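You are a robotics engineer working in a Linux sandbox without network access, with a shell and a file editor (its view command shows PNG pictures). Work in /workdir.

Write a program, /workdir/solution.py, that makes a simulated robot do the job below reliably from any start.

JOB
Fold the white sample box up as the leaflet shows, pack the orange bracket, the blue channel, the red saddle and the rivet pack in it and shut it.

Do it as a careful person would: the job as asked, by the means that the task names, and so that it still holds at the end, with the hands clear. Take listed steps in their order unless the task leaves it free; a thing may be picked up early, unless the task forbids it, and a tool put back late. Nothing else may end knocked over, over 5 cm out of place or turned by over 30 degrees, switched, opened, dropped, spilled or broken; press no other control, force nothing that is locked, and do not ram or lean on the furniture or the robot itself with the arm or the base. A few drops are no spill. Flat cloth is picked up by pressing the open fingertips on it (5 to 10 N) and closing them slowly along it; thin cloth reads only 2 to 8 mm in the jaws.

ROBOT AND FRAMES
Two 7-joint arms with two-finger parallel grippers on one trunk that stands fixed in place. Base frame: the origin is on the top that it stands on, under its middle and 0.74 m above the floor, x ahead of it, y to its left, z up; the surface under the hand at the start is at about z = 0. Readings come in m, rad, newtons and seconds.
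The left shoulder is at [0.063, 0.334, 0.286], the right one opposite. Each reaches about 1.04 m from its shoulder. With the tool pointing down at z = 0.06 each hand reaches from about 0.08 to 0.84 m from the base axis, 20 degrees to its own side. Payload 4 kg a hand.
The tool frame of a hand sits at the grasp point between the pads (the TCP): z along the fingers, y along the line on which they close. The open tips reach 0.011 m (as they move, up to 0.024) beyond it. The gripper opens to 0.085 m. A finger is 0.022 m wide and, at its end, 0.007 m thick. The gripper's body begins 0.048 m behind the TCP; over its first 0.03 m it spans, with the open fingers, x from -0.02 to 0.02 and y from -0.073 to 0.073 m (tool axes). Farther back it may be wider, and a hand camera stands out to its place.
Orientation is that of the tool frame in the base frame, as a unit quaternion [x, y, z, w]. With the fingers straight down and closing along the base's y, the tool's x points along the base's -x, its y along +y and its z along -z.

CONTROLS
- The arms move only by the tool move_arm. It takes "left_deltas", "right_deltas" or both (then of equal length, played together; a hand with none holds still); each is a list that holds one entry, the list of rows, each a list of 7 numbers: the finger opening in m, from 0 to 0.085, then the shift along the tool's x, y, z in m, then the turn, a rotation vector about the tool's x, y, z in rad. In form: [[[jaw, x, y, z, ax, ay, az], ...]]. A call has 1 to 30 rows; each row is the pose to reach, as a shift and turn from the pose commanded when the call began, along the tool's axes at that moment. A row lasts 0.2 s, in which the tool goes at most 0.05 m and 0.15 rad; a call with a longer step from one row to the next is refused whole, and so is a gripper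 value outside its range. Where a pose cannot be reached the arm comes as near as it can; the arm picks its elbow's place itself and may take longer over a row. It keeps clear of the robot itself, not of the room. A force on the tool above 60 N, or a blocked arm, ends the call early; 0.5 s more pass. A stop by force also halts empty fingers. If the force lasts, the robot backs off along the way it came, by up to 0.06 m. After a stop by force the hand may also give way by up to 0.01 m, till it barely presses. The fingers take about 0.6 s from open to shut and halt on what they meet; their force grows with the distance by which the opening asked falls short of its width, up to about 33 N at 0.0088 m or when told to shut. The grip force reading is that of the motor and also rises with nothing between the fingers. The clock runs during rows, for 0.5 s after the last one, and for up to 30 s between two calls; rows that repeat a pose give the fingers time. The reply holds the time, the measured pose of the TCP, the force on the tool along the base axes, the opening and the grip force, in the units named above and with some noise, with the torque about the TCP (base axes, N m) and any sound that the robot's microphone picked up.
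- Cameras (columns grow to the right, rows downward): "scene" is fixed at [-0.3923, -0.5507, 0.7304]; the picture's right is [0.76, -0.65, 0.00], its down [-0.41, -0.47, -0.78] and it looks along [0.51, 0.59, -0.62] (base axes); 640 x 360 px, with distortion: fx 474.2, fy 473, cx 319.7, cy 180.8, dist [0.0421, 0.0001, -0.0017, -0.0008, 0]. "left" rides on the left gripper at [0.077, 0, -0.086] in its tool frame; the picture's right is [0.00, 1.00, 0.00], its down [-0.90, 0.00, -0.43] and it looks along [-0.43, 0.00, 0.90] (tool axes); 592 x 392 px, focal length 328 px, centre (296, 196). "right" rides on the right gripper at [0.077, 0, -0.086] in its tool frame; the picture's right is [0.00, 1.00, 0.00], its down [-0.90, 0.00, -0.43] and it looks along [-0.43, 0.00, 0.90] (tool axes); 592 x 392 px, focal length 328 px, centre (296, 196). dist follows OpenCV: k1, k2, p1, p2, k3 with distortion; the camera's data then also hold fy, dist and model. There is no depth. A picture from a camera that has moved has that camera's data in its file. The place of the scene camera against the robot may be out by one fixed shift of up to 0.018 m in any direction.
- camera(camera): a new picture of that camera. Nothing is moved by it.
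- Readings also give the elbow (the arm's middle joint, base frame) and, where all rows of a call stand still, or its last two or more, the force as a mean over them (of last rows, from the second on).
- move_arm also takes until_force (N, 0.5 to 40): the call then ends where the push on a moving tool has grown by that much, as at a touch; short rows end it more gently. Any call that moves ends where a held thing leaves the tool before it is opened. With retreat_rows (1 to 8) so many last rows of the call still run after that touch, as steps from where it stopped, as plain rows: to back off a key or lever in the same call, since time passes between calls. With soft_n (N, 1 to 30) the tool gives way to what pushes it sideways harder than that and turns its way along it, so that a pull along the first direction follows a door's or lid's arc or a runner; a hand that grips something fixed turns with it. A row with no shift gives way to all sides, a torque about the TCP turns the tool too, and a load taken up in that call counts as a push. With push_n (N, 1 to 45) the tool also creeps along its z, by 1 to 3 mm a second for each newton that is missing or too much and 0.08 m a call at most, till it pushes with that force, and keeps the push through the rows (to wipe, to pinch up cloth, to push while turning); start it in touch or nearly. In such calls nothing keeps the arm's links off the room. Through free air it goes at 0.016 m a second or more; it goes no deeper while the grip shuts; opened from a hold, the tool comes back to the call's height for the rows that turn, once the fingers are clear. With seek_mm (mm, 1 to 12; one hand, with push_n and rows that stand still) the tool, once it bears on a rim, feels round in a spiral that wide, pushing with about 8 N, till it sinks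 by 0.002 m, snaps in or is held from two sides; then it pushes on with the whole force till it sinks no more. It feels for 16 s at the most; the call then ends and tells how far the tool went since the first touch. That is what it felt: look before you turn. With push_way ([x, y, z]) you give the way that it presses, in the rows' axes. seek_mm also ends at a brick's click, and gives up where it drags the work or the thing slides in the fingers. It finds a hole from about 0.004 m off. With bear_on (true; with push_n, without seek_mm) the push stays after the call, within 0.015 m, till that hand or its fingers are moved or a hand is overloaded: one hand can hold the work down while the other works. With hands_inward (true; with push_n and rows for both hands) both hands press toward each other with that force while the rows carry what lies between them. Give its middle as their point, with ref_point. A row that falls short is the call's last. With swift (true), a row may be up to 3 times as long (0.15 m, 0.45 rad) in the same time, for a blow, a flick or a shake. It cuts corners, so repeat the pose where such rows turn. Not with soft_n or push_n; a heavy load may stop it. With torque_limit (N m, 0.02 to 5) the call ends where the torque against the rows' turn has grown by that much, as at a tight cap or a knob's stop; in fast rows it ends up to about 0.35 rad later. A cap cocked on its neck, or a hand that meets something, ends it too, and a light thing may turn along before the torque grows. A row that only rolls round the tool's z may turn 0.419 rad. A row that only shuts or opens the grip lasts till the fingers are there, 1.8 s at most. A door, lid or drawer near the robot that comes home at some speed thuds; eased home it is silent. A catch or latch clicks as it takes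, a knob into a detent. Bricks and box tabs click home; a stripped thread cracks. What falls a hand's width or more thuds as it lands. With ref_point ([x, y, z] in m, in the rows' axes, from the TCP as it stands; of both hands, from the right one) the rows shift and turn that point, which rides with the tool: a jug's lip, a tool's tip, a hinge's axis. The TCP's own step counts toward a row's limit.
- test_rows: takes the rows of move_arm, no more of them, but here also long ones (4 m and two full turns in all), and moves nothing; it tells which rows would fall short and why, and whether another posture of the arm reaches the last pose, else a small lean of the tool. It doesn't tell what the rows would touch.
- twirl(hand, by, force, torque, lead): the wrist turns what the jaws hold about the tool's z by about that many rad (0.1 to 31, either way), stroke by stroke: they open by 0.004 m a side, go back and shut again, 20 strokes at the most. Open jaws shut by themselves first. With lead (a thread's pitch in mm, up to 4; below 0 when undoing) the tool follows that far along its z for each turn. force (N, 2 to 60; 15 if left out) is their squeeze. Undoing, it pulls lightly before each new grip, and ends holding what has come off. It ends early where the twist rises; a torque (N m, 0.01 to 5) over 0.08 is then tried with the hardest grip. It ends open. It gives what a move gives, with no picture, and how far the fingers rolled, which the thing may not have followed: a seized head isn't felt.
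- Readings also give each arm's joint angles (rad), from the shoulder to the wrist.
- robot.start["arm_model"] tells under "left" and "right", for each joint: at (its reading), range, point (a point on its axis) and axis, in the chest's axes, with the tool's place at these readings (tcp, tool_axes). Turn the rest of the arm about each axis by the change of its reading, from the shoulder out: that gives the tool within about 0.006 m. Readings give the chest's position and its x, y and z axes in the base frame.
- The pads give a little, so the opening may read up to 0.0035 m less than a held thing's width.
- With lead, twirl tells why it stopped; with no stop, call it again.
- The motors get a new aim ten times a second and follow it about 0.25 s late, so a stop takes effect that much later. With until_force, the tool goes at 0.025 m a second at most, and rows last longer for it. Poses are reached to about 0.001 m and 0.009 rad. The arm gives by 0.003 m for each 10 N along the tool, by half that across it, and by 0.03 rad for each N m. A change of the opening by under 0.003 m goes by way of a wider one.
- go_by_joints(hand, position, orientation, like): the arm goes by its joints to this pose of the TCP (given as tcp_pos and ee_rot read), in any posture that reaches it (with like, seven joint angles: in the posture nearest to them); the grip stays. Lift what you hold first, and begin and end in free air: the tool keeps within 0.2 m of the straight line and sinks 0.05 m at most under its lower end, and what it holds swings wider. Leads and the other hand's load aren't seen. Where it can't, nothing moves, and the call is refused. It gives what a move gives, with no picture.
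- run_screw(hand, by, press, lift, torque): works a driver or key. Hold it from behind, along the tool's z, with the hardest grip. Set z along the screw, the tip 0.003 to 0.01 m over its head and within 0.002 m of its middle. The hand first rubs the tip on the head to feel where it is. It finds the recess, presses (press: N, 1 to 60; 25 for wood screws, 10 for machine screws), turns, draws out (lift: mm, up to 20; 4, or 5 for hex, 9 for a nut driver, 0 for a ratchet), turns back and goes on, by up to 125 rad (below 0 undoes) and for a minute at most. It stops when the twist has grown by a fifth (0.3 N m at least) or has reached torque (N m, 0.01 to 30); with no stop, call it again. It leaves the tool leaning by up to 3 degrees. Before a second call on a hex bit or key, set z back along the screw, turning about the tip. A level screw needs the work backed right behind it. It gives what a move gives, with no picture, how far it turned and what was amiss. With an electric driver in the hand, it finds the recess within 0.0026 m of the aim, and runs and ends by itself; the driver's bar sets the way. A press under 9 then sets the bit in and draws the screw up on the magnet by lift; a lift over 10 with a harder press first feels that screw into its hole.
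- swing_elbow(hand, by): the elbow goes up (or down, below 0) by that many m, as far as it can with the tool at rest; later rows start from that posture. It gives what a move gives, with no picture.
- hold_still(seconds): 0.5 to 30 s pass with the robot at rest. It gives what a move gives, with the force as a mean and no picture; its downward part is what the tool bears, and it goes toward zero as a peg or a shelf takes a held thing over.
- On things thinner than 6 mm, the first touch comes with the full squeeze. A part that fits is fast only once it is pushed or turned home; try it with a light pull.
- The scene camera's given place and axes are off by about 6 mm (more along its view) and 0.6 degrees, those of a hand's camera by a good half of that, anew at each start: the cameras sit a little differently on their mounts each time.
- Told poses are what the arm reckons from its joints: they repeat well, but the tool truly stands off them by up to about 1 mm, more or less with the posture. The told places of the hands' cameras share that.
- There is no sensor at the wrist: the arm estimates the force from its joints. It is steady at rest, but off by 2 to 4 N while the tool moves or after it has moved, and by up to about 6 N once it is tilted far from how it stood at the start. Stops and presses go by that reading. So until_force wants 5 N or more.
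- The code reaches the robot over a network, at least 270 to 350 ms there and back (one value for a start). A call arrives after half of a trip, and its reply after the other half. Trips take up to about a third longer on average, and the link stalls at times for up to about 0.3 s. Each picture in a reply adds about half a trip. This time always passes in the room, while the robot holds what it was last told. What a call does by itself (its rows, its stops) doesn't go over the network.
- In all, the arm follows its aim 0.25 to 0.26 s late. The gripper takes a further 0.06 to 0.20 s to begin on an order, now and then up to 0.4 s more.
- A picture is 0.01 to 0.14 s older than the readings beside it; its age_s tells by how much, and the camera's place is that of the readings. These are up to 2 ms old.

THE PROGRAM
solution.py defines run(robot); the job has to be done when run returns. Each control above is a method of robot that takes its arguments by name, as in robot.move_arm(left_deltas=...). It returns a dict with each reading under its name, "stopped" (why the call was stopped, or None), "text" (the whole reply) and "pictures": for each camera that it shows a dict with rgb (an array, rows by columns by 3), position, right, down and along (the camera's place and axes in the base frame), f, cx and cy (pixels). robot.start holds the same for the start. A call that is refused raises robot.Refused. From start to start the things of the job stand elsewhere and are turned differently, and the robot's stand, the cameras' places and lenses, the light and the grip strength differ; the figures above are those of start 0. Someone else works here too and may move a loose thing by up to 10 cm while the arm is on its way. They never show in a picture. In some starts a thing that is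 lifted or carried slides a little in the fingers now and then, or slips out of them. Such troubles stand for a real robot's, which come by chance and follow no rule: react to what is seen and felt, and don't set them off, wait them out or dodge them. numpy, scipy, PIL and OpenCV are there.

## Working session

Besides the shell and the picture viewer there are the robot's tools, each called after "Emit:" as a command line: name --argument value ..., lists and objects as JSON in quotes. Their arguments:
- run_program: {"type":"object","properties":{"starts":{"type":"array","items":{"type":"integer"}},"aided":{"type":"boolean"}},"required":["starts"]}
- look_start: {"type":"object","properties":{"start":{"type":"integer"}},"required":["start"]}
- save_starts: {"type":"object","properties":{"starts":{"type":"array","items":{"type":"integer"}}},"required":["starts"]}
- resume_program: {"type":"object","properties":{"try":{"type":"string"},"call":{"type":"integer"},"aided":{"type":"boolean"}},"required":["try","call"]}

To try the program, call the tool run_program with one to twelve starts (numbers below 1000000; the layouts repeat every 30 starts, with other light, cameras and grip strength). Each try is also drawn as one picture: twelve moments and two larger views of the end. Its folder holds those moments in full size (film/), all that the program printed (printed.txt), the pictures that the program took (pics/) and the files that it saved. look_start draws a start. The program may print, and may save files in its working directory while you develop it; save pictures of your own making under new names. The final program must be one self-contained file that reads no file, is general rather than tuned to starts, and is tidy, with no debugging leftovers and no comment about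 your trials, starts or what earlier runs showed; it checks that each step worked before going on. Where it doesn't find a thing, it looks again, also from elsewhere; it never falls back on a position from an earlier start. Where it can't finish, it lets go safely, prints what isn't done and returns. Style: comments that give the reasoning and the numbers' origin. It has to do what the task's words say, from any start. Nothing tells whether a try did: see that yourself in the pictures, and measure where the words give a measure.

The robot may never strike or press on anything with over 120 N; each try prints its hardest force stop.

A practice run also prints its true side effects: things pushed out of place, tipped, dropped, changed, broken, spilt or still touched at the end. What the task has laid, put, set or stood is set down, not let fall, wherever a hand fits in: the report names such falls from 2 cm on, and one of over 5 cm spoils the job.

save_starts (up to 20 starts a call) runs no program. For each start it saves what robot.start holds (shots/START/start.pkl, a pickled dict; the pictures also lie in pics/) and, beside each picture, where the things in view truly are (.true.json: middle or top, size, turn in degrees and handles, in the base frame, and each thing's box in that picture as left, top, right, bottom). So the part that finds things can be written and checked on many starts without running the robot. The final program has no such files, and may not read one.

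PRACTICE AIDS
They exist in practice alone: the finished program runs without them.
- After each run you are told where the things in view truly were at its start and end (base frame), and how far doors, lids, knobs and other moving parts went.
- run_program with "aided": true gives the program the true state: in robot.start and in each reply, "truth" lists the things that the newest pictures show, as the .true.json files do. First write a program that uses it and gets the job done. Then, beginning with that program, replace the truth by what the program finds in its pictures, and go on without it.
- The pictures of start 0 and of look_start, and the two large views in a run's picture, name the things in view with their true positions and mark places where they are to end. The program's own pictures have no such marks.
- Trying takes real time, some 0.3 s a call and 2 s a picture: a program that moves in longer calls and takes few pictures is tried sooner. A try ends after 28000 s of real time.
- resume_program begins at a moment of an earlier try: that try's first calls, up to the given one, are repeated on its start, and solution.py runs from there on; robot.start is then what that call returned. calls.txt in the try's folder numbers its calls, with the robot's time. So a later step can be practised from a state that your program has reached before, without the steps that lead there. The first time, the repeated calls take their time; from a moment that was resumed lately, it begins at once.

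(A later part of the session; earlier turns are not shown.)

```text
truly, at the end (base frame, m): white sample box inside top [0.219, -0.083, 0.003], turned 15.0 degrees; white sample box wall top middle [0.234, -0.139, 0.041], turned to 90.0 degrees (shut 90.0, open 0.0); white sample box front wall middle [0.235, -0.142, 0.021], turned to 89.2 degrees (shut 90.0, open 0.0); white sample box inner wall middle [0.233, -0.135, 0.021], turned to 88.9 degrees (shut 90.0, open 0.0); white sample box lid flap middle [0.232, -0.131, 0.022], turned to 87.6 degrees (shut 90.0, open 0.0); white sample box right lid wing middle [0.307, -0.057, 0.025], turned to 90.8 degrees (shut 90.0, open 0.0); white sample box right side middle [0.313, -0.059, 0.021], turned to 89.1 degrees (shut 90.0, open 0.0); white sample box lid middle [0.218, -0.079, 0.039], turned to 92.4 degrees (shut 90.0, open 0.0); white sample box back wall middle [0.204, -0.027, 0.021], turned to 89.4 degrees (shut 90.0, open 0.0); white sample box left side middle [0.126, -0.109, 0.021], turned to 89.1 degrees (shut 90.0, open 0.0)
truly, parts that move: white sample box inner wall turns from 90 (shut) to 0 (open) degrees: 0 at the start, -1.4 to 109.2 on the way, 88.9 at the end; white sample box left front ear turns from 90 (shut) to 0 (open) degrees: 0 at the start, -38.8 to 148.2 on the way, 89.5 at the end; white sample box wall top turns from 90 (shut) to 0 (open) degrees: -0 at the start, -0 to 96.7 on the way, 90 at the end; white sample box left side turns from 90 (shut) to 0 (open) degrees: 0 at the start, 0 to 149.8 on the way, 89.1 at the end; white sample box front wall turns from 90 (shut) to 0 (open) degrees: -0 at the start, -0.1 to 90.6 on the way, 89.2 at the end; white sample box right front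 ear turns from 90 (shut) to 0 (open) degrees: 0 at the start, -39.1 to 156.6 on the way, 89.5 at the end; white sample box left back ear turns from 90 (shut) to 0 (open) degrees: 0 at the start, -38.7 to 156 on the way, 89.4 at the end; white sample box back wall turns from 90 (shut) to 0 (open) degrees: -0 at the start, -0.1 to 90.7 on the way, 89.4 at the end
Broke off a try: stopped in row 14 (left hand): the held thing left the tool; the commanded pose is now the measured one
The box is folded, packed and shut.

start 134: the program ran to its end; ended at 1293 s after 461 calls; force stops 0; side effects: none; picture: runs/091_start134/film.png
truly, at the start (base frame, m): white sample box middle [0.24, 0.101, 0.002], turned 82.0 degrees; orange bracket middle [0.138, -0.246, 0.014], turned 148.0 degrees; white sample box inside top [0.239, 0.101, 0.003], turned 82.0 degrees; blue channel middle [0.228, -0.128, 0.012], turned -7.0 degrees; red saddle middle [0.19, 0.307, 0.012], turned 32.0 degrees; rivet pack middle [0.053, -0.118, 0.012], turned -39.0 degrees; white sample box right front ear middle [0.335, 0.205, 0.002], turned to 0.0 degrees (shut 90.0, open 0.0); white sample box inner wall middle [0.363, 0.084, 0.002], turned to 0.0 degrees (shut 90.0, open 0.0); white sample box wall top middle [0.341, 0.087, 0.002], turned to -0.0 degrees (shut 90.0, open 0.0); white sample box front wall middle [0.318, 0.09, 0.002], turned to -0.0 degrees (shut 90.0, open 0.0); white sample box right side middle [0.256, 0.216, 0.002], turned to 0.0 degrees (shut 90.0, open 0.0); white sample box left front ear middle [0.304, -0.025, 0.002], turned to 0.0 degrees (shut 90.0, open 0.0); white sample box right back ear middle [0.179, 0.226, 0.002], turned to 0.0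 degrees (shut 90.0, open 0.0); white sample box back wall middle [0.162, 0.111, 0.002], turned to -0.0 degrees (shut 90.0, open 0.0); white sample box left side middle [0.225, -0.014, 0.002], turned to 0.0 degrees (shut 90.0, open 0.0); white sample box left back ear middle [0.147, -0.004, 0.002], turned to 0.0 degrees (shut 90.0, open 0.0)
truly, at the end (base frame, m): white sample box middle [0.219, -0.083, 0.002], turned 15.0 degrees; white sample box inside top [0.218, -0.081, 0.003], turned 15.0 degrees; white sample box wall top middle [0.233, -0.137, 0.041], turned to 87.0 degrees (shut 90.0, open 0.0); white sample box front wall middle [0.234, -0.14, 0.021], turned to 89.2 degrees (shut 90.0, open 0.0); white sample box inner wall middle [0.232, -0.133, 0.022], turned to 91.9 degrees (shut 90.0, open 0.0); white sample box lid flap middle [0.231, -0.13, 0.021], turned to 87.3 degrees (shut 90.0, open 0.0); white sample box right lid wing middle [0.307, -0.056, 0.024], turned to 90.8 degrees (shut 90.0, open 0.0); white sample box right side middle [0.312, -0.058, 0.021], turned to 89.4 degrees (shut 90.0, open 0.0); white sample box lid middle [0.218, -0.078, 0.038], turned to 92.7 degrees (shut 90.0, open 0.0); white sample box back wall middle [0.204, -0.026, 0.021], turned to 89.6 degrees (shut 90.0, open 0.0); white sample box left side middle [0.125, -0.108, 0.021], turned to 89.2 degrees (shut 90.0, open 0.0)
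truly, parts that move: white sample box right front ear turns from 90 (shut) to 0 (open) degrees: 0 at the start, -38.3 to 154.9 on the way, 89.5 at the end; white sample box inner wall turns from 90 (shut) to 0 (open) degrees: 0 at the start, 0 to 125.6 on the way, 91.9 at the end; white sample box wall top turns from 90 (shut) to 0 (open) degrees: -0 at the start, -0.1 to 90.2 on the way, 87 at the end; white sample box front wall turns from 90 (shut) to 0 (open) degrees: -0 at the start, -0 to 90.7 on the way, 89.2 at the end; white sample box right side turns from 90 (shut) to 0 (open) degrees: 0 at the start, 0 to 148.9 on the way, 89.4 at the end; white sample box left front ear turns from 90 (shut) to 0 (open) degrees: 0 at the start, -39 to 157.2 on the way, 89.5 at the end; white sample box right back ear turns from 90 (shut) to 0 (open) degrees: 0 at the start, -38.2 to 162 on the way, 91.3 at the end; white sample box back wall turns from 90 (shut) to 0 (open) degrees: -0 at the start, -0.4 to 90.7 on the way, 89.6 at the end
Broke off a try: stopped in row 15 (right hand): the held thing left the tool; the commanded pose is now the measured one
The box is folded, packed and shut.

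start 135: the program ran to its end; ended at 1744 s after 669 calls; force stops 0; side effects: none; picture: runs/091_start135/film.png
truly, at the start (base frame, m): white sample box middle [0.101, -0.171, 0.002], turned 157.0 degrees; orange bracket middle [0.415, 0.139, 0.014], turned 71.0 degrees; red saddle middle [0.176, -0.368, 0.012], turned -13.0 degrees; rivet pack middle [0.211, 0.147, 0.012], turned 24.0 degrees; leaflet middle [0.452, -0.193, 0.133], turned -76.0 degrees; duct tape middle [0.54, 0.37, 0.024], turned -90.0 degrees; white sample box left side middle [0.209, -0.216, 0.002], turned to 0.0 degrees (shut 90.0, open 0.0); white sample box left back ear middle [0.178, -0.288, 0.002], turned to 0.0 degrees (shut 90.0, open 0.0); white sample box left front ear middle [0.239, -0.142, 0.002], turned to 0.0 degrees (shut 90.0, open 0.0)
truly, at the end (base frame, m): white sample box inside top [0.199, -0.082, 0.003], turned 15.0 degrees; leaflet middle [0.452, -0.193, 0.133], turned -76.0 degrees; white sample box wall top middle [0.214, -0.137, 0.041], turned to 87.3 degrees (shut 90.0, open 0.0); white sample box right lid wing middle [0.288, -0.056, 0.024], turned to 90.3 degrees (shut 90.0, open 0.0); white sample box right side middle [0.293, -0.059, 0.021], turned to 89.2 degrees (shut 90.0, open 0.0); white sample box front wall middle [0.215, -0.141, 0.021], turned to 89.2 degrees (shut 90.0, open 0.0); white sample box inner wall middle [0.213, -0.134, 0.022], turned to 91.6 degrees (shut 90.0, open 0.0); white sample box lid flap middle [0.212, -0.13, 0.021], turned to 87.1 degrees (shut 90.0, open 0.0); white sample box lid middle [0.198, -0.078, 0.038], turned to 92.9 degrees (shut 90.0, open 0.0); duct tape middle [0.54, 0.37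, 0.024], turned -90.0 degrees; white sample box back wall middle [0.185, -0.026, 0.021], turned to 89.3 degrees (shut 90.0, open 0.0); white sample box left lid wing middle [0.11, -0.103, 0.024], turned to 89.2 degrees (shut 90.0, open 0.0); white sample box left side middle [0.106, -0.108, 0.021], turned to 89.3 degrees (shut 90.0, open 0.0)
truly, parts that move: white sample box left side turns from 90 (shut) to 0 (open) degrees: 0 at the start, -0.1 to 149.3 on the way, 89.3 at the end; white sample box left back ear turns from 90 (shut) to 0 (open) degrees: 0 at the start, -36.6 to 158.8 on the way, 90.6 at the end; white sample box left front ear turns from 90 (shut) to 0 (open) degrees: 0 at the start, -36.7 to 147.5 on the way, 89.5 at the end; white sample box inner wall turns from 90 (shut) to 0 (open) degrees: 0 at the start, -0.1 to 122.9 on the way, 91.6 at the end; white sample box wall top turns from 90 (shut) to 0 (open) degrees: -0 at the start, -0.1 to 90 on the way, 87.3 at the end; white sample box front wall turns from 90 (shut) to 0 (open) degrees: -0 at the start, -0.1 to 90.7 on the way, 89.2 at the end; white sample box right front ear turns from 90 (shut) to 0 (open) degrees: 0 at the start, -18.5 to 149.1 on the way, 89.5 at the end; white sample box right side turns from 90 (shut) to 0 (open) degrees: 0 at the start, 0 to 143 on the way, 89.2 at the end
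The box is folded, packed and shut.

start 141: the program ran to its end; ended at 1543 s after 548 calls; force stops 0; side effects: none; picture: runs/091_start141/film.png
truly, at the start (base frame, m): white sample box middle [0.16, 0.093, 0.002], turned 70.0 degrees; orange bracket middle [0.187, -0.194, 0.014], turned -172.0 degrees; white sample box inside top [0.158, 0.094, 0.003], turned 70.0 degrees; blue channel middle [0.103, -0.145, 0.012], turned 146.0 degrees; red saddle middle [0.21, 0.373, 0.012], turned 45.0 degrees; rivet pack middle [0.009, -0.14, 0.012], turned -45.0 degrees; white sample box right front ear middle [0.275, 0.175, 0.002], turned to 0.0 degrees (shut 90.0, open 0.0); white sample box right side middle [0.2, 0.203, 0.002], turned to 0.0 degrees (shut 90.0, open 0.0); white sample box inner wall middle [0.276, 0.051, 0.002], turned to 0.0 degrees (shut 90.0, open 0.0); white sample box left front ear middle [0.195, -0.043, 0.002], turned to 0.0 degrees (shut 90.0, open 0.0); white sample box wall top middle [0.255, 0.059, 0.002], turned to -0.0 degrees (shut 90.0, open 0.0); white sample box front wall middle [0.234, 0.067, 0.002], turned to -0.0 degrees (shut 90.0, open 0.0)
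truly, at the end (base frame, m): white sample box inside top [0.219, -0.084, 0.003], turned 15.0 degrees; white sample box wall top middle [0.234, -0.14, 0.041], turned to 88.9 degrees (shut 90.0, open 0.0); white sample box front wall middle [0.235, -0.143, 0.021], turned to 89.2 degrees (shut 90.0, open 0.0); white sample box inner wall middle [0.233, -0.136, 0.022], turned to 90.0 degrees (shut 90.0, open 0.0); white sample box lid flap middle [0.232, -0.133, 0.022], turned to 87.5 degrees (shut 90.0, open 0.0); white sample box right lid wing middle [0.308, -0.059, 0.025], turned to 89.9 degrees (shut 90.0, open 0.0); white sample box right side middle [0.313, -0.061, 0.021], turned to 89.4 degrees (shut 90.0, open 0.0); white sample box lid middle [0.218, -0.081, 0.039], turned to 92.5 degrees (shut 90.0, open 0.0); white sample box back wall middle [0.204, -0.029, 0.021], turned to 89.4 degrees (shut 90.0, open 0.0); white sample box left side middle [0.126, -0.111, 0.021], turned to 89.1 degrees (shut 90.0, open 0.0)
truly, parts that move: white sample box right front ear turns from 90 (shut) to 0 (open) degrees: 0 at the start, -42 to 155.3 on the way, 89.5 at the end; white sample box right side turns from 90 (shut) to 0 (open) degrees: 0 at the start, -0.7 to 149.5 on the way, 89.4 at the end; white sample box inner wall turns from 90 (shut) to 0 (open) degrees: 0 at the start, -2.2 to 108.7 on the way, 90 at the end; white sample box left front ear turns from 90 (shut) to 0 (open) degrees: 0 at the start, -35.9 to 149.8 on the way, 89.5 at the end; white sample box wall top turns from 90 (shut) to 0 (open) degrees: -0 at the start, -1.9 to 91.2 on the way, 88.9 at the end; white sample box front wall turns from 90 (shut) to 0 (open) degrees: -0 at the start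, -0.3 to 90.6 on the way, 89.2 at the end; white sample box back wall turns from 90 (shut) to 0 (open) degrees: -0 at the start, -0.4 to 90.7 on the way, 89.4 at the end; white sample box lid turns from 90 (shut) to 0 (open) degrees: -0 at the start, -0.1 to 92.5 on the way, 92.5 at the end
Broke off a try: the red saddle is not properly between the fingers
Trouble: a wing of the lid is outside
Trouble: a wing of the lid is outside
Trouble: a wing of the lid is outside
Not done: lid shut

start 146: the program ran to its end; ended at 1507 s after 554 calls; force stops 1, the hardest at 60 N; side effects: none; picture: runs/091_start146/film.png
truly, at the start (base frame, m): white sample box middle [0.2, 0.111, 0.002], turned 99.0 degrees; orange bracket middle [0.14, -0.119, 0.014], turned -83.0 degrees; white sample box inside top [0.198, 0.111, 0.003], turned 99.0 degrees; blue channel middle [0.035, -0.215, 0.012], turned 18.0 degrees; red saddle middle [0.264, 0.354, 0.012], turned 155.0 degrees; rivet pack middle [0.019, -0.102, 0.012], turned 72.0 degrees; white sample box left front ear middle [0.297, 0.009, 0.002], turned to 0.0 degrees (shut 90.0, open 0.0); white sample box right front ear middle [0.261, 0.238, 0.002], turned to 0.0 degrees (shut 90.0, open 0.0); white sample box left side middle [0.219, -0.004, 0.002], turned to 0.0 degrees (shut 90.0, open 0.0); white sample box inner wall middle [0.323, 0.13, 0.002], turned to 0.0 degrees (shut 90.0, open 0.0); white sample box wall top middle [0.301, 0.127, 0.002], turned to -0.0 degrees (shut 90.0, open 0.0); white sample box front wall middle [0.278, 0.123, 0.002], turned to -0.0 degrees (shut 90.0, open 0.0); white sample box right side middle [0.182, 0.226, 0.002], turned to 0.0 degrees (shut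 90.0, open 0.0); white sample box left back ear middle [0.141, -0.016, 0.002], turned to 0.0 degrees (shut 90.0, open 0.0); white sample box back wall middle [0.122, 0.098, 0.002], turned to -0.0 degrees (shut 90.0, open 0.0); white sample box left lid wing middle [0.064, -0.018, 0.002], turned to 0.0 degrees (shut 90.0, open 0.0)
truly, at the end (base frame, m): white sample box middle [0.22, -0.085, 0.002], turned 15.0 degrees; white sample box inside top [0.22, -0.084, 0.003], turned 15.0 degrees; white sample box wall top middle [0.235, -0.14, 0.041], turned to 87.5 degrees (shut 90.0, open 0.0); white sample box front wall middle [0.236, -0.143, 0.021], turned to 89.2 degrees (shut 90.0, open 0.0); white sample box inner wall middle [0.234, -0.136, 0.022], turned to 91.4 degrees (shut 90.0, open 0.0); white sample box lid flap middle [0.233, -0.132, 0.021], turned to 87.1 degrees (shut 90.0, open 0.0); white sample box right lid wing middle [0.308, -0.058, 0.024], turned to 91.0 degrees (shut 90.0, open 0.0); white sample box right side middle [0.314, -0.06, 0.021], turned to 89.2 degrees (shut 90.0, open 0.0); white sample box lid middle [0.219, -0.08, 0.038], turned to 92.9 degrees (shut 90.0, open 0.0); white sample box back wall middle [0.205, -0.028, 0.021], turned to 89.4 degrees (shut 90.0, open 0.0); white sample box left side middle [0.127, -0.11, 0.021], turned to 89.2 degrees (shut 90.0, open 0.0)
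truly, parts that move: white sample box left front ear turns from 90 (shut) to 0 (open) degrees: 0 at the start, -26.3 to 156.4 on the way, 89.5 at the end; white sample box right front ear turns from 90 (shut) to 0 (open) degrees: 0 at the start, -41.4 to 156.4 on the way, 89.5 at the end; white sample box left side turns from 90 (shut) to 0 (open) degrees: 0 at the start, 0 to 137.7 on the way, 89.2 at the end; white sample box inner wall turns from 90 (shut) to 0 (open) degrees: 0 at the start, -1.4 to 125.4 on the way, 91.4 at the end; white sample box wall top turns from 90 (shut) to 0 (open) degrees: -0 at the start, -0.8 to 90.5 on the way, 87.5 at the end; white sample box front wall turns from 90 (shut) to 0 (open) degrees: -0 at the start, -0.1 to 90.7 on the way, 89.2 at the end; white sample box right side turns from 90 (shut) to 0 (open) degrees: 0 at the start, 0 to 150.5 on the way, 89.2 at the end; white sample box left back ear turns from 90 (shut) to 0 (open) degrees: 0 at the start, -26.3 to 159.3 on the way, 89.4 at the end
Broke off a try: stopped in row 13 (left hand): the held thing left the tool; the commanded pose is now the measured one
Broke off a try: stopped in row 27 (left hand): the force on the tool passed its limit at 60 N (the readings are from after the stop); the commanded pose is now the measured one
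The box is folded, packed and shut.

start 152: the program ran to its end; ended at 1777 s after 627 calls; force stops 0; side effects: none; picture: runs/091_start152/film.png
truly, at the start (base frame, m): white sample box middle [0.146, 0.003, 0.002], turned -99.0 degrees; orange bracket middle [0.21, 0.19, 0.014], turned -136.0 degrees; white sample box inside top [0.147, 0.003, 0.003], turned -99.0 degrees; blue channel middle [0.113, 0.235, 0.012], turned 169.0 degrees; red saddle middle [0.057, -0.198, 0.012], turned 125.0 degrees; rivet pack middle [0.313, 0.19, 0.012], turned 73.0 degrees; leaflet middle [0.497, 0.099, 0.133], turned -93.0 degrees; white sample box lid flap middle [0.364, -0.032, 0.002], turned to 0.0 degrees (shut 90.0, open 0.0); duct tape middle [0.54, 0.47, 0.024], turned -90.0 degrees; white sample box lid middle [0.296, -0.021, 0.002], turned to -0.0 degrees (shut 90.0, open 0.0); white sample box left lid wing middle [0.315, 0.084, 0.002], turned to 0.0 degrees (shut 90.0, open 0.0); white sample box back wall middle [0.224, -0.009, 0.002], turned to -0.0 degrees (shut 90.0, open 0.0); white sample box left back ear middle [0.241, 0.105, 0.002], turned to 0.0 degrees (shut 90.0, open 0.0); white sample box right lid wing middle [0.282, -0.126, 0.002], turned to 0.0 degrees (shut 90.0, open 0.0); white sample box right back ear middle [0.204, -0.123, 0.002], turned to 0.0 degrees (shut 90.0, open 0.0); white sample box left side middle [0.164, 0.118, 0.002], turned to 0.0 degrees (shut 90.0, open 0.0)
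truly, at the end (base frame, m): white sample box inside top [0.219, -0.083, 0.003], turned 15.0 degrees; leaflet middle [0.497, 0.099, 0.133], turned -93.0 degrees; white sample box wall top middle [0.234, -0.139, 0.041], turned to 82.4 degrees (shut 90.0, open 0.0); white sample box front wall middle [0.235, -0.142, 0.021], turned to 89.3 degrees (shut 90.0, open 0.0); white sample box inner wall middle [0.233, -0.135, 0.022], turned to 96.5 degrees (shut 90.0, open 0.0); white sample box lid flap middle [0.232, -0.132, 0.021], turned to 87.7 degrees (shut 90.0, open 0.0); white sample box right lid wing middle [0.308, -0.058, 0.024], turned to 90.6 degrees (shut 90.0, open 0.0); white sample box right side middle [0.313, -0.06, 0.021], turned to 89.6 degrees (shut 90.0, open 0.0); white sample box lid middle [0.218, -0.079, 0.039], turned to 92.4 degrees (shut 90.0, open 0.0); white sample box back wall middle [0.205, -0.027, 0.021], turned to 89.6 degrees (shut 90.0, open 0.0); white sample box left lid wing middle [0.13, -0.105, 0.024], turned to 90.7 degrees (shut 90.0, open 0.0); white sample box left side middle [0.126, -0.109, 0.021], turned to 89.2 degrees (shut 90.0, open 0.0); duct tape middle [0.54, 0.47, 0.024], turned -90.0 degrees
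truly, parts that move: white sample box lid flap turns from 90 (shut) to 0 (open) degrees: 0 at the start, 0 to 110.9 on the way, 87.7 at the end; white sample box lid turns from 90 (shut) to 0 (open) degrees: -0 at the start, -0.2 to 92.4 on the way, 92.4 at the end; white sample box left lid wing turns from 90 (shut) to 0 (open) degrees: 0 at the start, -0.1 to 159.4 on the way, 90.7 at the end; white sample box back wall turns from 90 (shut) to 0 (open) degrees: -0 at the start, -0.3 to 90.7 on the way, 89.6 at the end; white sample box left back ear turns from 90 (shut) to 0 (open) degrees: 0 at the start, -39 to 155.8 on the way, 89.5 at the end; white sample box right lid wing turns from 90 (shut) to 0 (open) degrees: 0 at the start, 0 to 159.6 on the way, 90.6 at the end; white sample box right back ear turns from 90 (shut) to 0 (open) degrees: 0 at the start, -38.2 to 151.8 on the way, 89.5 at the end; white sample box left side turns from 90 (shut) to 0 (open) degrees: 0 at the start, 0 to 148.9 on the way, 89.2 at the end
The box is folded, packed and shut.
```

```bash
cd /workdir; ls runs | tail -15; ls runs/091_start141; ls runs/091_start141/pics | tail -12; cat runs/091_start141/printed.txt; cat dev/src/60_job.py
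```

```text
088_start123
089_start17
090_start17
091_start124
091_start125
091_start126
091_start127
091_start128
091_start129
091_start132
091_start134
091_start135
091_start141
091_start146
091_start152
calls.txt
film
film.png
pics
printed.txt
solution.py
592_left.json
592_left.png
593_right.json
593_right.png
596_left.json
596_left.png
597_right.json
597_right.png
598_left.json
598_left.png
599_right.json
599_right.png
Broke off a try: the red saddle is not properly between the fingers
Trouble: a wing of the lid is outside
Trouble: a wing of the lid is outside
Trouble: a wing of the lid is outside
Not done: lid shut
# ---------------------------------------------------------------- the job

# Where the box is worked on, midway between the mast and the nearest that the leaflet stands.
TRAY_PLACE = on_table(0.21, 0, 180)         # the front wall ahead, so each arm has a side
ROLL_PLACE = on_table(0.23, 0.06, 180)      # off the middle, so the holding hand can lean past the mast
LID_PLACE = on_table(0.23, -0.06, 90)       # the lid for the left arm, the tray for the right one
PACK_PLACE = on_table(0.25, 0, 0)           # the lid ahead, out of the way
SHUT_PLACE = on_table(0.22, -0.085, 105)    # the hands face each other, clear of the mast
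BACK_CREASE = PANELS["back wall"].crease
FRONT_CREASE = PANELS["front wall"].crease
FRONT = ("front wall", "wall top", "inner wall")


def placed(frame, stroke):
    return [(frame @ tool, jaw, pace) for tool, jaw, pace in stroke]


class Job(Bench):
    """The leaflet's steps."""

    home = station = TRAY_PLACE

    def make_room(self):
        """Clears a circle in which the flat blank can be turned, and pushes it there."""
        self.survey()
        station = self.stations(TRAY_PLACE)[0]
        circle = [station @ turn(UP, degrees, MIDDLE[:3, 3]) for degrees in range(0, 360, 15)]
        self.clear_way(self.route(station) + circle)
        self.settle(TRAY_PLACE)

    def settle(self, home):
        """Moves the box to the free place nearest to home."""
        self.home, self.station = home, self.stations(home)[0]
        self.shift(self.station)

    def take_up(self, crease, works, helps, height=ABOVE):
        """Brings one hand above one of the works and the other above one of the helps, and gives the plan.

        Both are lists of strokes in a crease's frame, best first. Where the arms have too little
        room for them, the box is moved.
        """
        def plan_at(frame):
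            return self.rig.plan_two(*(frame @ crease @ r for r in runs), liking)

        runs = [np.array([key_poses([row[0] for row in s], height) for s in strokes]) for strokes in (works, helps)]
        card = self.box.at(np.linalg.inv(crease)).balls()
        cramped = np.array([gap(moved(run[1], HAND_BALLS[1:]), card) < 0 for run in runs[1]])
        liking = np.linspace(0, -0.2, len(works))[:, None] + np.linspace(0, -0.1, len(helps)) - cramped
        for _ in range(5):
            if apart(self.box.frame, self.station) > 0.04:
                self.shift(self.station)
            plan = plan_at(self.box.frame)
            if plan.ease < 0.3:
                best = plan.ease + 0.15
                for frame in self.stations(self.home)[:40]:
                    if best < 0.5 and (ease := plan_at(frame).ease) > best:
                        best, self.station = ease, frame
                self.shift(self.station)
                plan = plan_at(self.box.frame)
            if self.approach(plan):
                return plan
        raise Trouble("the box does not stay in its place")

    def stroke(self, hand, crease, stroke, **options):
        return self.rig.move(hand, placed(self.box.frame_for(hand) @ crease, stroke), **options)

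    def given(self, hand, crease):
        """How far a hand has given way, in mm along a crease's axes."""
        return (self.rig.tool(hand) - self.rig.aim[hand])[:3, 3] @ (self.box.frame @ crease)[:3, :3] / MM

    @contextlib.contextmanager
    def held(self, crease, works, holds, give=0.01, height=ABOVE):
        """One hand holds the box down while the other works; gives that hand and the number of its stroke."""
        plan = self.take_up(crease, works, holds, height)
        with self.rig.attempt():
            self.rig.press(other(plan.hand), self.box.frame @ crease @ holds[plan.help][0][0], give)
        with self.rig.attempt():
            yield plan.hand, plan.work
        self.rig.leave([plan.hand, other(plan.hand)], height)

    def lift_edge(self, hand, crease, axes, length, squeeze):
        """Raises a flat panel by friction on its edge, as the fingers are too blunt to get under it.

        The arm gives about 0.5 mm for each newton, so a squeeze of 6 mm makes 12 N. How far it
        has given way also tells the edge's exact place.
        """
        self.stroke(hand, crease, [face(length + 6, 0, 6, axes, 2 * EASY), face(length + 5, 0, 1, axes, SLOW),
                                   face(length + 1, 0, 0.6, axes, SLOW), face(length, 0, -0.6, axes, SLOW),
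                                   face(length - squeeze, 0, -0.4, axes, SLOW)])
        radius = length - squeeze + np.clip(self.given(hand, crease)[0] - squeeze, -4, 4)
        self.stroke(hand, crease, [face(radius * cosd(a), 0, radius * sind(a) - 0.4, axes)
                                   for a in np.linspace(0, 53, int(radius / 3.7) + 2)]
                    + [face(length + 6, 0, 18, axes, EASY)])

    def raise_panel(self, name, length, over, least, holds, squeeze=6.0, give=0.01, height=ABOVE):
        """Folds a panel up from the table, to the angle over, until it stays at the least angle or more.

        Its length is in mm. Each new try squeezes harder if the edge slipped, or folds farther.
        """
        crease = PANELS[name].crease
        moving = [n for n in PANELS if name in (n, PANELS[n].parent)]
        for _ in until(lambda: self.box.angles[name] >= least, 5, f"the {name} does not stay up"):
            self.rock(self.box.angles["back wall"])
            works = [fold_up(axes, length, over) for axes in EDGE_AXES]
            with self.held(crease, works, holds, give, height) as (hand, k):
                if self.box.angles[name] < 15:
                    self.lift_edge(hand, crease, EDGE_AXES[k], length, squeeze)
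                self.stroke(hand, crease, works[k])
            # Folding a side that far presses its ears on the card beneath, which bends them back.
            self.see_box([{n: angle if n == name else -17 * (angle > 60) for n in moving}
                          for angle in range(0, 112, 3)])
            if self.box.angles[name] < 15:
                squeeze, give = squeeze + 1, give + 0.5 * MM
            elif self.box.angles[name] > 60:
                over += 4

    def raise_sides(self):
        """They need only stand to within 11 degrees: the front wall draws them square by their ears."""
        for name in SIDES.values():
            self.raise_panel(name, WALL, 151, 79, holding(-110))

    def turn_ears_in(self):
        options = [(way, np.array(lean)) for lean in ((0, 0), (0, -9), (0, 9), (-6, -9), (-6, 9))
                   for way in (0, 180, 30, -30, 150, 210)]
        for (s, end), name in EARS.items():
            side = SIDES[s]
            for count in until(lambda: self.box.angles[name] > 78, 4, f"the {name} does not stay in"):
                start = min(self.box.angles[name] - 20, 40)
                works = [fold_ear(*option, -s * end, start, 159 + 2 * count) for option in options]
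                with self.held(PANELS[side].crease, works, holding(-120, (0, 25, -25))) as (hand, k):
                    self.stroke(hand, PANELS[side].crease, works[k])
                self.see_box([{name: angle, side: self.box.angles[side]} for angle in range(-20, 120, 3)])

    def see_front(self, walls, bends):
        """Of the upper creases' bend, the wall top's usually has about 0.3."""
        self.see_box([dict(zip(FRONT, (wall, 0.3 * bend, 0.7 * bend))) for wall in walls for bend in bends],
                     from_above=True)

    def raise_front_wall(self):
        """Its three creases bow alike until one breaks, at about 14 degrees.

        With too little squeeze the edge slips off before that, and with too much an outer crease
        would break first. So the tries work outward from the squeeze that serves for other panels.
        """
        length = WALL + ROLL_TOP + INNER
        works = [[face(length + 6, 0, 15, axes)]
                 + [face(length * cosd(a) - 2, 0, length * sind(a) - 11, axes) for a in range(20, 61, 10)]
                 + [face(19, 0, 69, axes)] + [face(0, 0, 72, axes)] * DWELL + [face(70, 0, 60, axes, EASY)]
                 for axes in EDGE_AXES]
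        for count in until(lambda: self.box.angles["front wall"] > 33, 5, "the front wall does not stay up"):
            if not self.ground.bare[cell_of(apply(self.box.frame @ FRONT_CREASE, (length * MM, 0, 0)))]:
                self.settle(LID_PLACE)      # with no table under its edge, the wall would buckle downward
            with self.held(FRONT_CREASE, works, holding(-98), height=0.11) as (hand, k):
                if self.box.angles["front wall"] < 15:
                    self.lift_edge(hand, FRONT_CREASE, EDGE_AXES[k], length, (6.2, 5.6, 6.8, 5.2, 7.6)[count])
                self.stroke(hand, FRONT_CREASE, works[k])
            self.see_front(range(0, 70, 2), range(0, 50, 8))

    def roll_front_wall(self):
        self.settle(ROLL_PLACE)
        for _ in range(8):
            if self.box.angles["wall top"] + self.box.angles["inner wall"] < 25:
                works = [crimp(way, self.box.angles["front wall"]) for way in (90, -90)]
                with self.held(FRONT_CREASE, works, holding(-98), height=0.11) as (hand, k):
                    self.stroke(hand, FRONT_CREASE, works[k])
            elif self.lock_front_wall():
                self.box = self.box.folded(dict.fromkeys([*FRONT, *SIDES.values(), *EARS.values()], 89.5))
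                self.see_box([{EARS[s, 1]: 88 for s in SIDES}])
                return
            self.see_front(range(20, 95, 3), range(0, 160, 6))
        raise Trouble("the inner wall's tabs do not lock")

    def lock_front_wall(self):
        """Rolls the inner wall in and presses its tabs into their slots; tells whether both clicked."""
        rig, clicks = self.rig, self.rig.clicks
        options = [(way, aside) for aside in (0, 6, -6) for way in (0, 180)]
        works = [roll_in(*option, [self.box.angles[name] for name in FRONT]) for option in options]
        with self.held(FRONT_CREASE, works, holding(-102, leans=(30, 38)), 0.0105, 0.11) as (hand, k):
            self.stroke(hand, FRONT_CREASE, works[k])
            if self.given(hand, FRONT_CREASE)[0] > -1.5:      # it pushes the hand about 5 mm away
                raise Trouble("the inner wall slipped off the fingers")
            helper, way = other(hand), options[k][0]
            side = np.sign(rig.arms[helper].shoulder @ (self.box.frame @ FRONT_CREASE)[:3, 1])
            # The rolling hand keeps the wall in and takes over the holding, to its own side.
            axes = hand_axes(way, (0, -6 * side))
            self.stroke(hand, FRONT_CREASE, [tip(-23, 0, 7, hand_axes(way)), tip(-24, -20 * side, 7, axes),
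                                             tip(-24, -20 * side, -3, axes, SLOW)])
            rig.leave([helper], 0.13)
            leans = [hand_axes(camera * side, (0, lean * side)) for lean in (24, 16, 30) for camera in (90, -90)]
            closing = [(-1, 46), (-3, 32), (-5, 20), (-4, 12)] + [(-3.5, 7)] * 4
            pinches = [[middle(x, 60 * side, 15, a, jaw) for x, jaw in closing] for a in leans]
            plan = rig.plan_one(self.box.frame @ FRONT_CREASE @ [key_poses([pinch[0][0]], 0.12) for pinch in pinches],
                                np.linspace(0, -0.1, len(pinches)), [helper])
            if plan.ease <= -0.2:
                raise Trouble("there is no room for both hands at the front wall")
            self.travel(plan.goals)
            pinch = pinches[plan.work]
            self.stroke(helper, FRONT_CREASE, [(hover(pinch[0][0], 0.06), pinch[0][1], EASY), *pinch])
            if rig.width(helper) < 2.8 * CARD * MM:
                raise Trouble("the fingers have missed the double wall")
            # Pinched shut, the double wall has its tabs over the slots; they go in at about 40 N, and home at 47.
            self.stroke(hand, FRONT_CREASE, [tip(-27, -20 * side, 12, axes), tip(-30, -22 * side, 53, axes, EASY),
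                                             tip(-10, -22 * side, 53, axes), tip(-10, -22 * side, 40, axes)])
            for z in range(27, 18, -2):      # each step adds some 5 N, so this stays under the stop at 60 N
                if rig.force(hand)[2] < 47:
                    self.stroke(hand, FRONT_CREASE, [tip(-10, -22 * side, z, axes, SLOW)])
            rig.leave([hand], 0.11)
        return rig.clicks >= clicks + 2

    def raise_back_wall(self):
        """Folds the back crease by lifting the tray, which leaves the lid on the table for the next step."""
        self.settle(LID_PLACE)
        works = [tip_up(axes) for axes in EDGE_AXES]
        crease = PANELS["base"].crease
        for _ in until(lambda: self.box.angles["back wall"] > 35, 4, "the back wall does not stay up"):
            with self.held(crease, works, holding(-24, leans=(35, 42), asides=(0, -25, 25)), height=0.14) as (hand, k):
                self.stroke(hand, crease, works[k])
            self.see_box([{"base": tilt * up, "back wall": tilt} for up in (0, 1) for tilt in range(0, 66, 2)])

    def rock(self, tilt):
        """Rocks the box about its back crease, on to its lid or, with no tilt, on to its base."""
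        name, u = ("lid", 150) if tilt > 20 else ("wall top", -101.5)
        for _ in until(lambda: abs(self.box.angles["base"] - tilt) < 10, 6, "the box does not rock over"):
            boxes = [self.box.at(np.eye(4)).folded({"base": t}) for t in np.linspace(self.box.angles["base"], tilt, 9)]
            points = [apply(box.places[name], MM * np.array([u, 0, HALF])) / MM + 3 * UP for box in boxes]
            points.insert(0, points[0] + 12 * UP)
            works = [[tip(*point, hand_axes(way), EASY) for point in points] for way in (0, 180, 90, -90)]
            plan = self.rig.plan_one(self.box.frame @ [key_poses([row[0] for row in s], 0.15) for s in works])
            if self.approach(plan):
                with self.rig.attempt():
                    self.stroke(plan.hand, np.eye(4), works[plan.work])
                self.rig.leave([plan.hand], 0.16)
                self.see_box([{"base": tilt}, {"base": self.box.angles["base"]}])

    def turn_wings_and_flap_in(self):
        """The flap is left springy: its rubbing on the inner wall is what keeps the lid shut."""
        for name in WINGS.values():
            self.raise_panel(name, WING, 156, 87, holding(-110), height=0.14)
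        holds = [[tip(-55, 42 * s, CARD, hand_axes(way * s, (lean, aside * s)))]
                 for lean, aside in ((-10, 30), (-15, 35)) for s in (1, -1) for way in (90, 120, 60)]
        self.raise_panel("flap", FLAP, 102, 42, holds, 7.5, 0.0135, 0.14)
        self.rock(0)

    def put_in(self, name, owners):
        """Tries once to put a part in the slot of one of these parts; tells whether there was a way to."""
        slots = [self.box.frame @ PARTS[owner].slot @ turn(UP, flip) for owner in owners for flip in (0, 180)]
        return min(apart(self.parts[name], slot) for slot in slots) > 0.008 and self.move_part(name, slots, 0.048)

    def work_toward_packing(self, name):
        """Packs a part, or else puts right what lies in its slot, or else turns it as it is to lie."""
        near = self.parts[name][:3, 3] * [0, 0.8, 0] + [0.3, 0, 0]
        headings = heading(self.box.frame) + np.array([0, 180, 45, -45, 135, -135])
        return (self.put_in(name, [name]) or any(self.put_in(n, [n]) for n in PARTS if self.inside(n, 0.015))
                or self.put_in(name, PARTS) or self.set_aside(name, self.swept([self.box.frame]), near, headings))

    def pack(self):
        self.settle(PACK_PLACE)
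        for _ in until(lambda: all(map(self.inside, PARTS)), 20, "the parts do not stay in the box"):
            if apart(self.box.frame, self.station) > 0.04:
                self.shift(self.station)
            missing = [name for name in PARTS if not self.inside(name)]
            if not any(map(self.work_toward_packing, missing)):
                raise Trouble(f"the hands cannot get at the {missing[0]}")
            self.see_box()
            if all(map(self.inside, PARTS)):      # a last look, in case one has been disturbed since
                views = self.look_at([self.box.frame[:3, 3]], (0, 30, -30), 0.28)
                self.parts.update({n: frame for n in PARTS if (frame := find_part(views, n, self.box)) is not None})

    def shut_lid(self):
        def shut():
            """The pictures tell the lid's slope to 10 degrees; unless its flap is in, it is 17 or more short."""
            return self.box.angles["back wall"] + self.box.angles["lid"] > 170

        for _ in until(shut, 4, "the lid does not stay shut"):
            if self.box.angles["flap"] < 10:
                raise Trouble("the flap has lost its crease")
            self.settle(SHUT_PLACE)
            self.tuck_lid_in()
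            self.see_box([{"back wall": back, "lid": lid, "flap": flap} for back in range(30, 95, 6)
                          for lid in range(0, 97, 6) for flap in ((90,) if back + lid > 155 else (0, 50))],
                         from_above=True)
        # A flap left outside would have let the lid spring open, but a wing would lie flat on the side.
        self.see_box([dict(zip(WINGS.values(), angles)) for angles in itertools.product((5, 90), repeat=2)])
        if min(self.box.angles[name] for name in WINGS.values()) < 45:
            raise Trouble("a wing of the lid is outside")

    def tuck_lid_in(self):
        """One hand leads the lid down; the other first holds the tray, then guides the flap into it."""
        rig, angles = self.rig, self.box.angles
        slope = angles["back wall"] + angles["lid"]
        lids, asides = [(way, aside) for aside in (10, -10, 0) for way in (0, 15, -15)], (10, -10, 0)
        swings = [swing_lid(*option, angles["back wall"], angles["lid"]) for option in lids]
        # Under a lid that is nearly down, the flap stands on the front wall already.
        path = BEND if slope < 155 else [(-134, 48), (-120, 48), BEND[-1]]
        bends = [bend_flap(aside, path) for aside in asides]
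        holds = [tip(-121, 0, WALL - 1, hand_axes(180, (-22, aside))) for aside in asides]
        plan = self.take_up(BACK_CREASE, [[s[0], s[-1]] + [lid_finger(90, lid, *option) for lid in (60, 68, 84)]
                                          for s, option in zip(swings, lids)],
                            [[hold, hold, s[1], s[-2], s[-1]] for hold, s in zip(holds, bends)], 0.19)
        hand, helper, lid, aside = plan.hand, other(plan.hand), lids[plan.work], asides[plan.help]
        hold, bend, away = holds[plan.help][0], bends[plan.help], bend_flap(aside, [(-130, 50)])
        half_shut = lid_finger(90, max(61, slope - 88), *lid, 1.5, SLOW)
        with rig.attempt():
            rig.press(helper, self.box.frame @ BACK_CREASE @ hold, 0.006)
            self.stroke(hand, BACK_CREASE, swings[plan.work])
            self.stroke(helper, BACK_CREASE, [(raised(hold, 0.008), 0, EASY), bend[0]])
            self.stroke(hand, BACK_CREASE, [half_shut])
            for guide in (bend, bend_flap(aside, [(-99, 47)]), bend_flap(aside, [(-96, 47)])):
                self.stroke(helper, BACK_CREASE, guide)
                self.stroke(hand, BACK_CREASE, [lid_finger(90, 72, *lid, 3, SLOW), lid_finger(90, 82, *lid, 5, SLOW)])
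                # A flap that stands on the front wall keeps the hand 11 mm up, one that hangs on the fingers more.
                if self.given(hand, BACK_CREASE)[2] < 13:
                    self.stroke(helper, BACK_CREASE, away)
                    if self.given(hand, BACK_CREASE)[2] < 6:
                        self.stroke(hand, BACK_CREASE, [lid_finger(90, 90, *lid, 3, SLOW)])
                        break
            else:      # the lid is let open slowly, as it would bend its flap back on a rising hand
                self.stroke(hand, BACK_CREASE, [half_shut])
                self.stroke(helper, BACK_CREASE, away)
                self.stroke(hand, BACK_CREASE, swing_lid(*lid, 45, 25)[::-1])
        rig.leave([helper, hand], 0.19)

    def let_go(self):
        """Opens what still grips, and takes both hands up, apart and away from the box."""
        rig = self.rig
        for hand in HANDS:
            with rig.attempt():
                rig.leave([hand], 0.17)
        for hand in HANDS:
            with rig.attempt():
                rig.move(hand, [(pose((0, 0.04 * SIDE[hand], 0.02)) @ hover(rig.aim[hand], 0.17), rig.jaw[hand], EASY)])
        with rig.attempt():
            self.travel({hand: rig.rests[hand][0] for hand in HANDS})

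    def see_through(self, step):
        """Does a step. Each one goes by the state of the box, so after a trouble it can be taken up afresh."""
        for count in range(3):
            try:
                if count and self.foldings:
                    self.see_box(self.foldings, from_above=True)
                step()
                return True
            except Exception as why:      # whatever it is, the hands have to let go
                print("Trouble:", why)
                self.let_go()
        return False


def run(robot):
    job = Job(robot)
    steps = [("making room", job.make_room), ("sides up", job.raise_sides), ("ears in", job.turn_ears_in),
             ("front wall up", job.raise_front_wall), ("front wall rolled in", job.roll_front_wall),
             ("back wall up", job.raise_back_wall), ("wings and flap in", job.turn_wings_and_flap_in),
             ("parts packed", job.pack), ("lid shut", job.shut_lid)]
    for k, (_, step) in enumerate(steps):
        if not job.see_through(step):
            print("Not done:", ", ".join(name for name, _ in steps[k:]))
            return
    job.let_go()
    print("The box is folded, packed and shut.")
```

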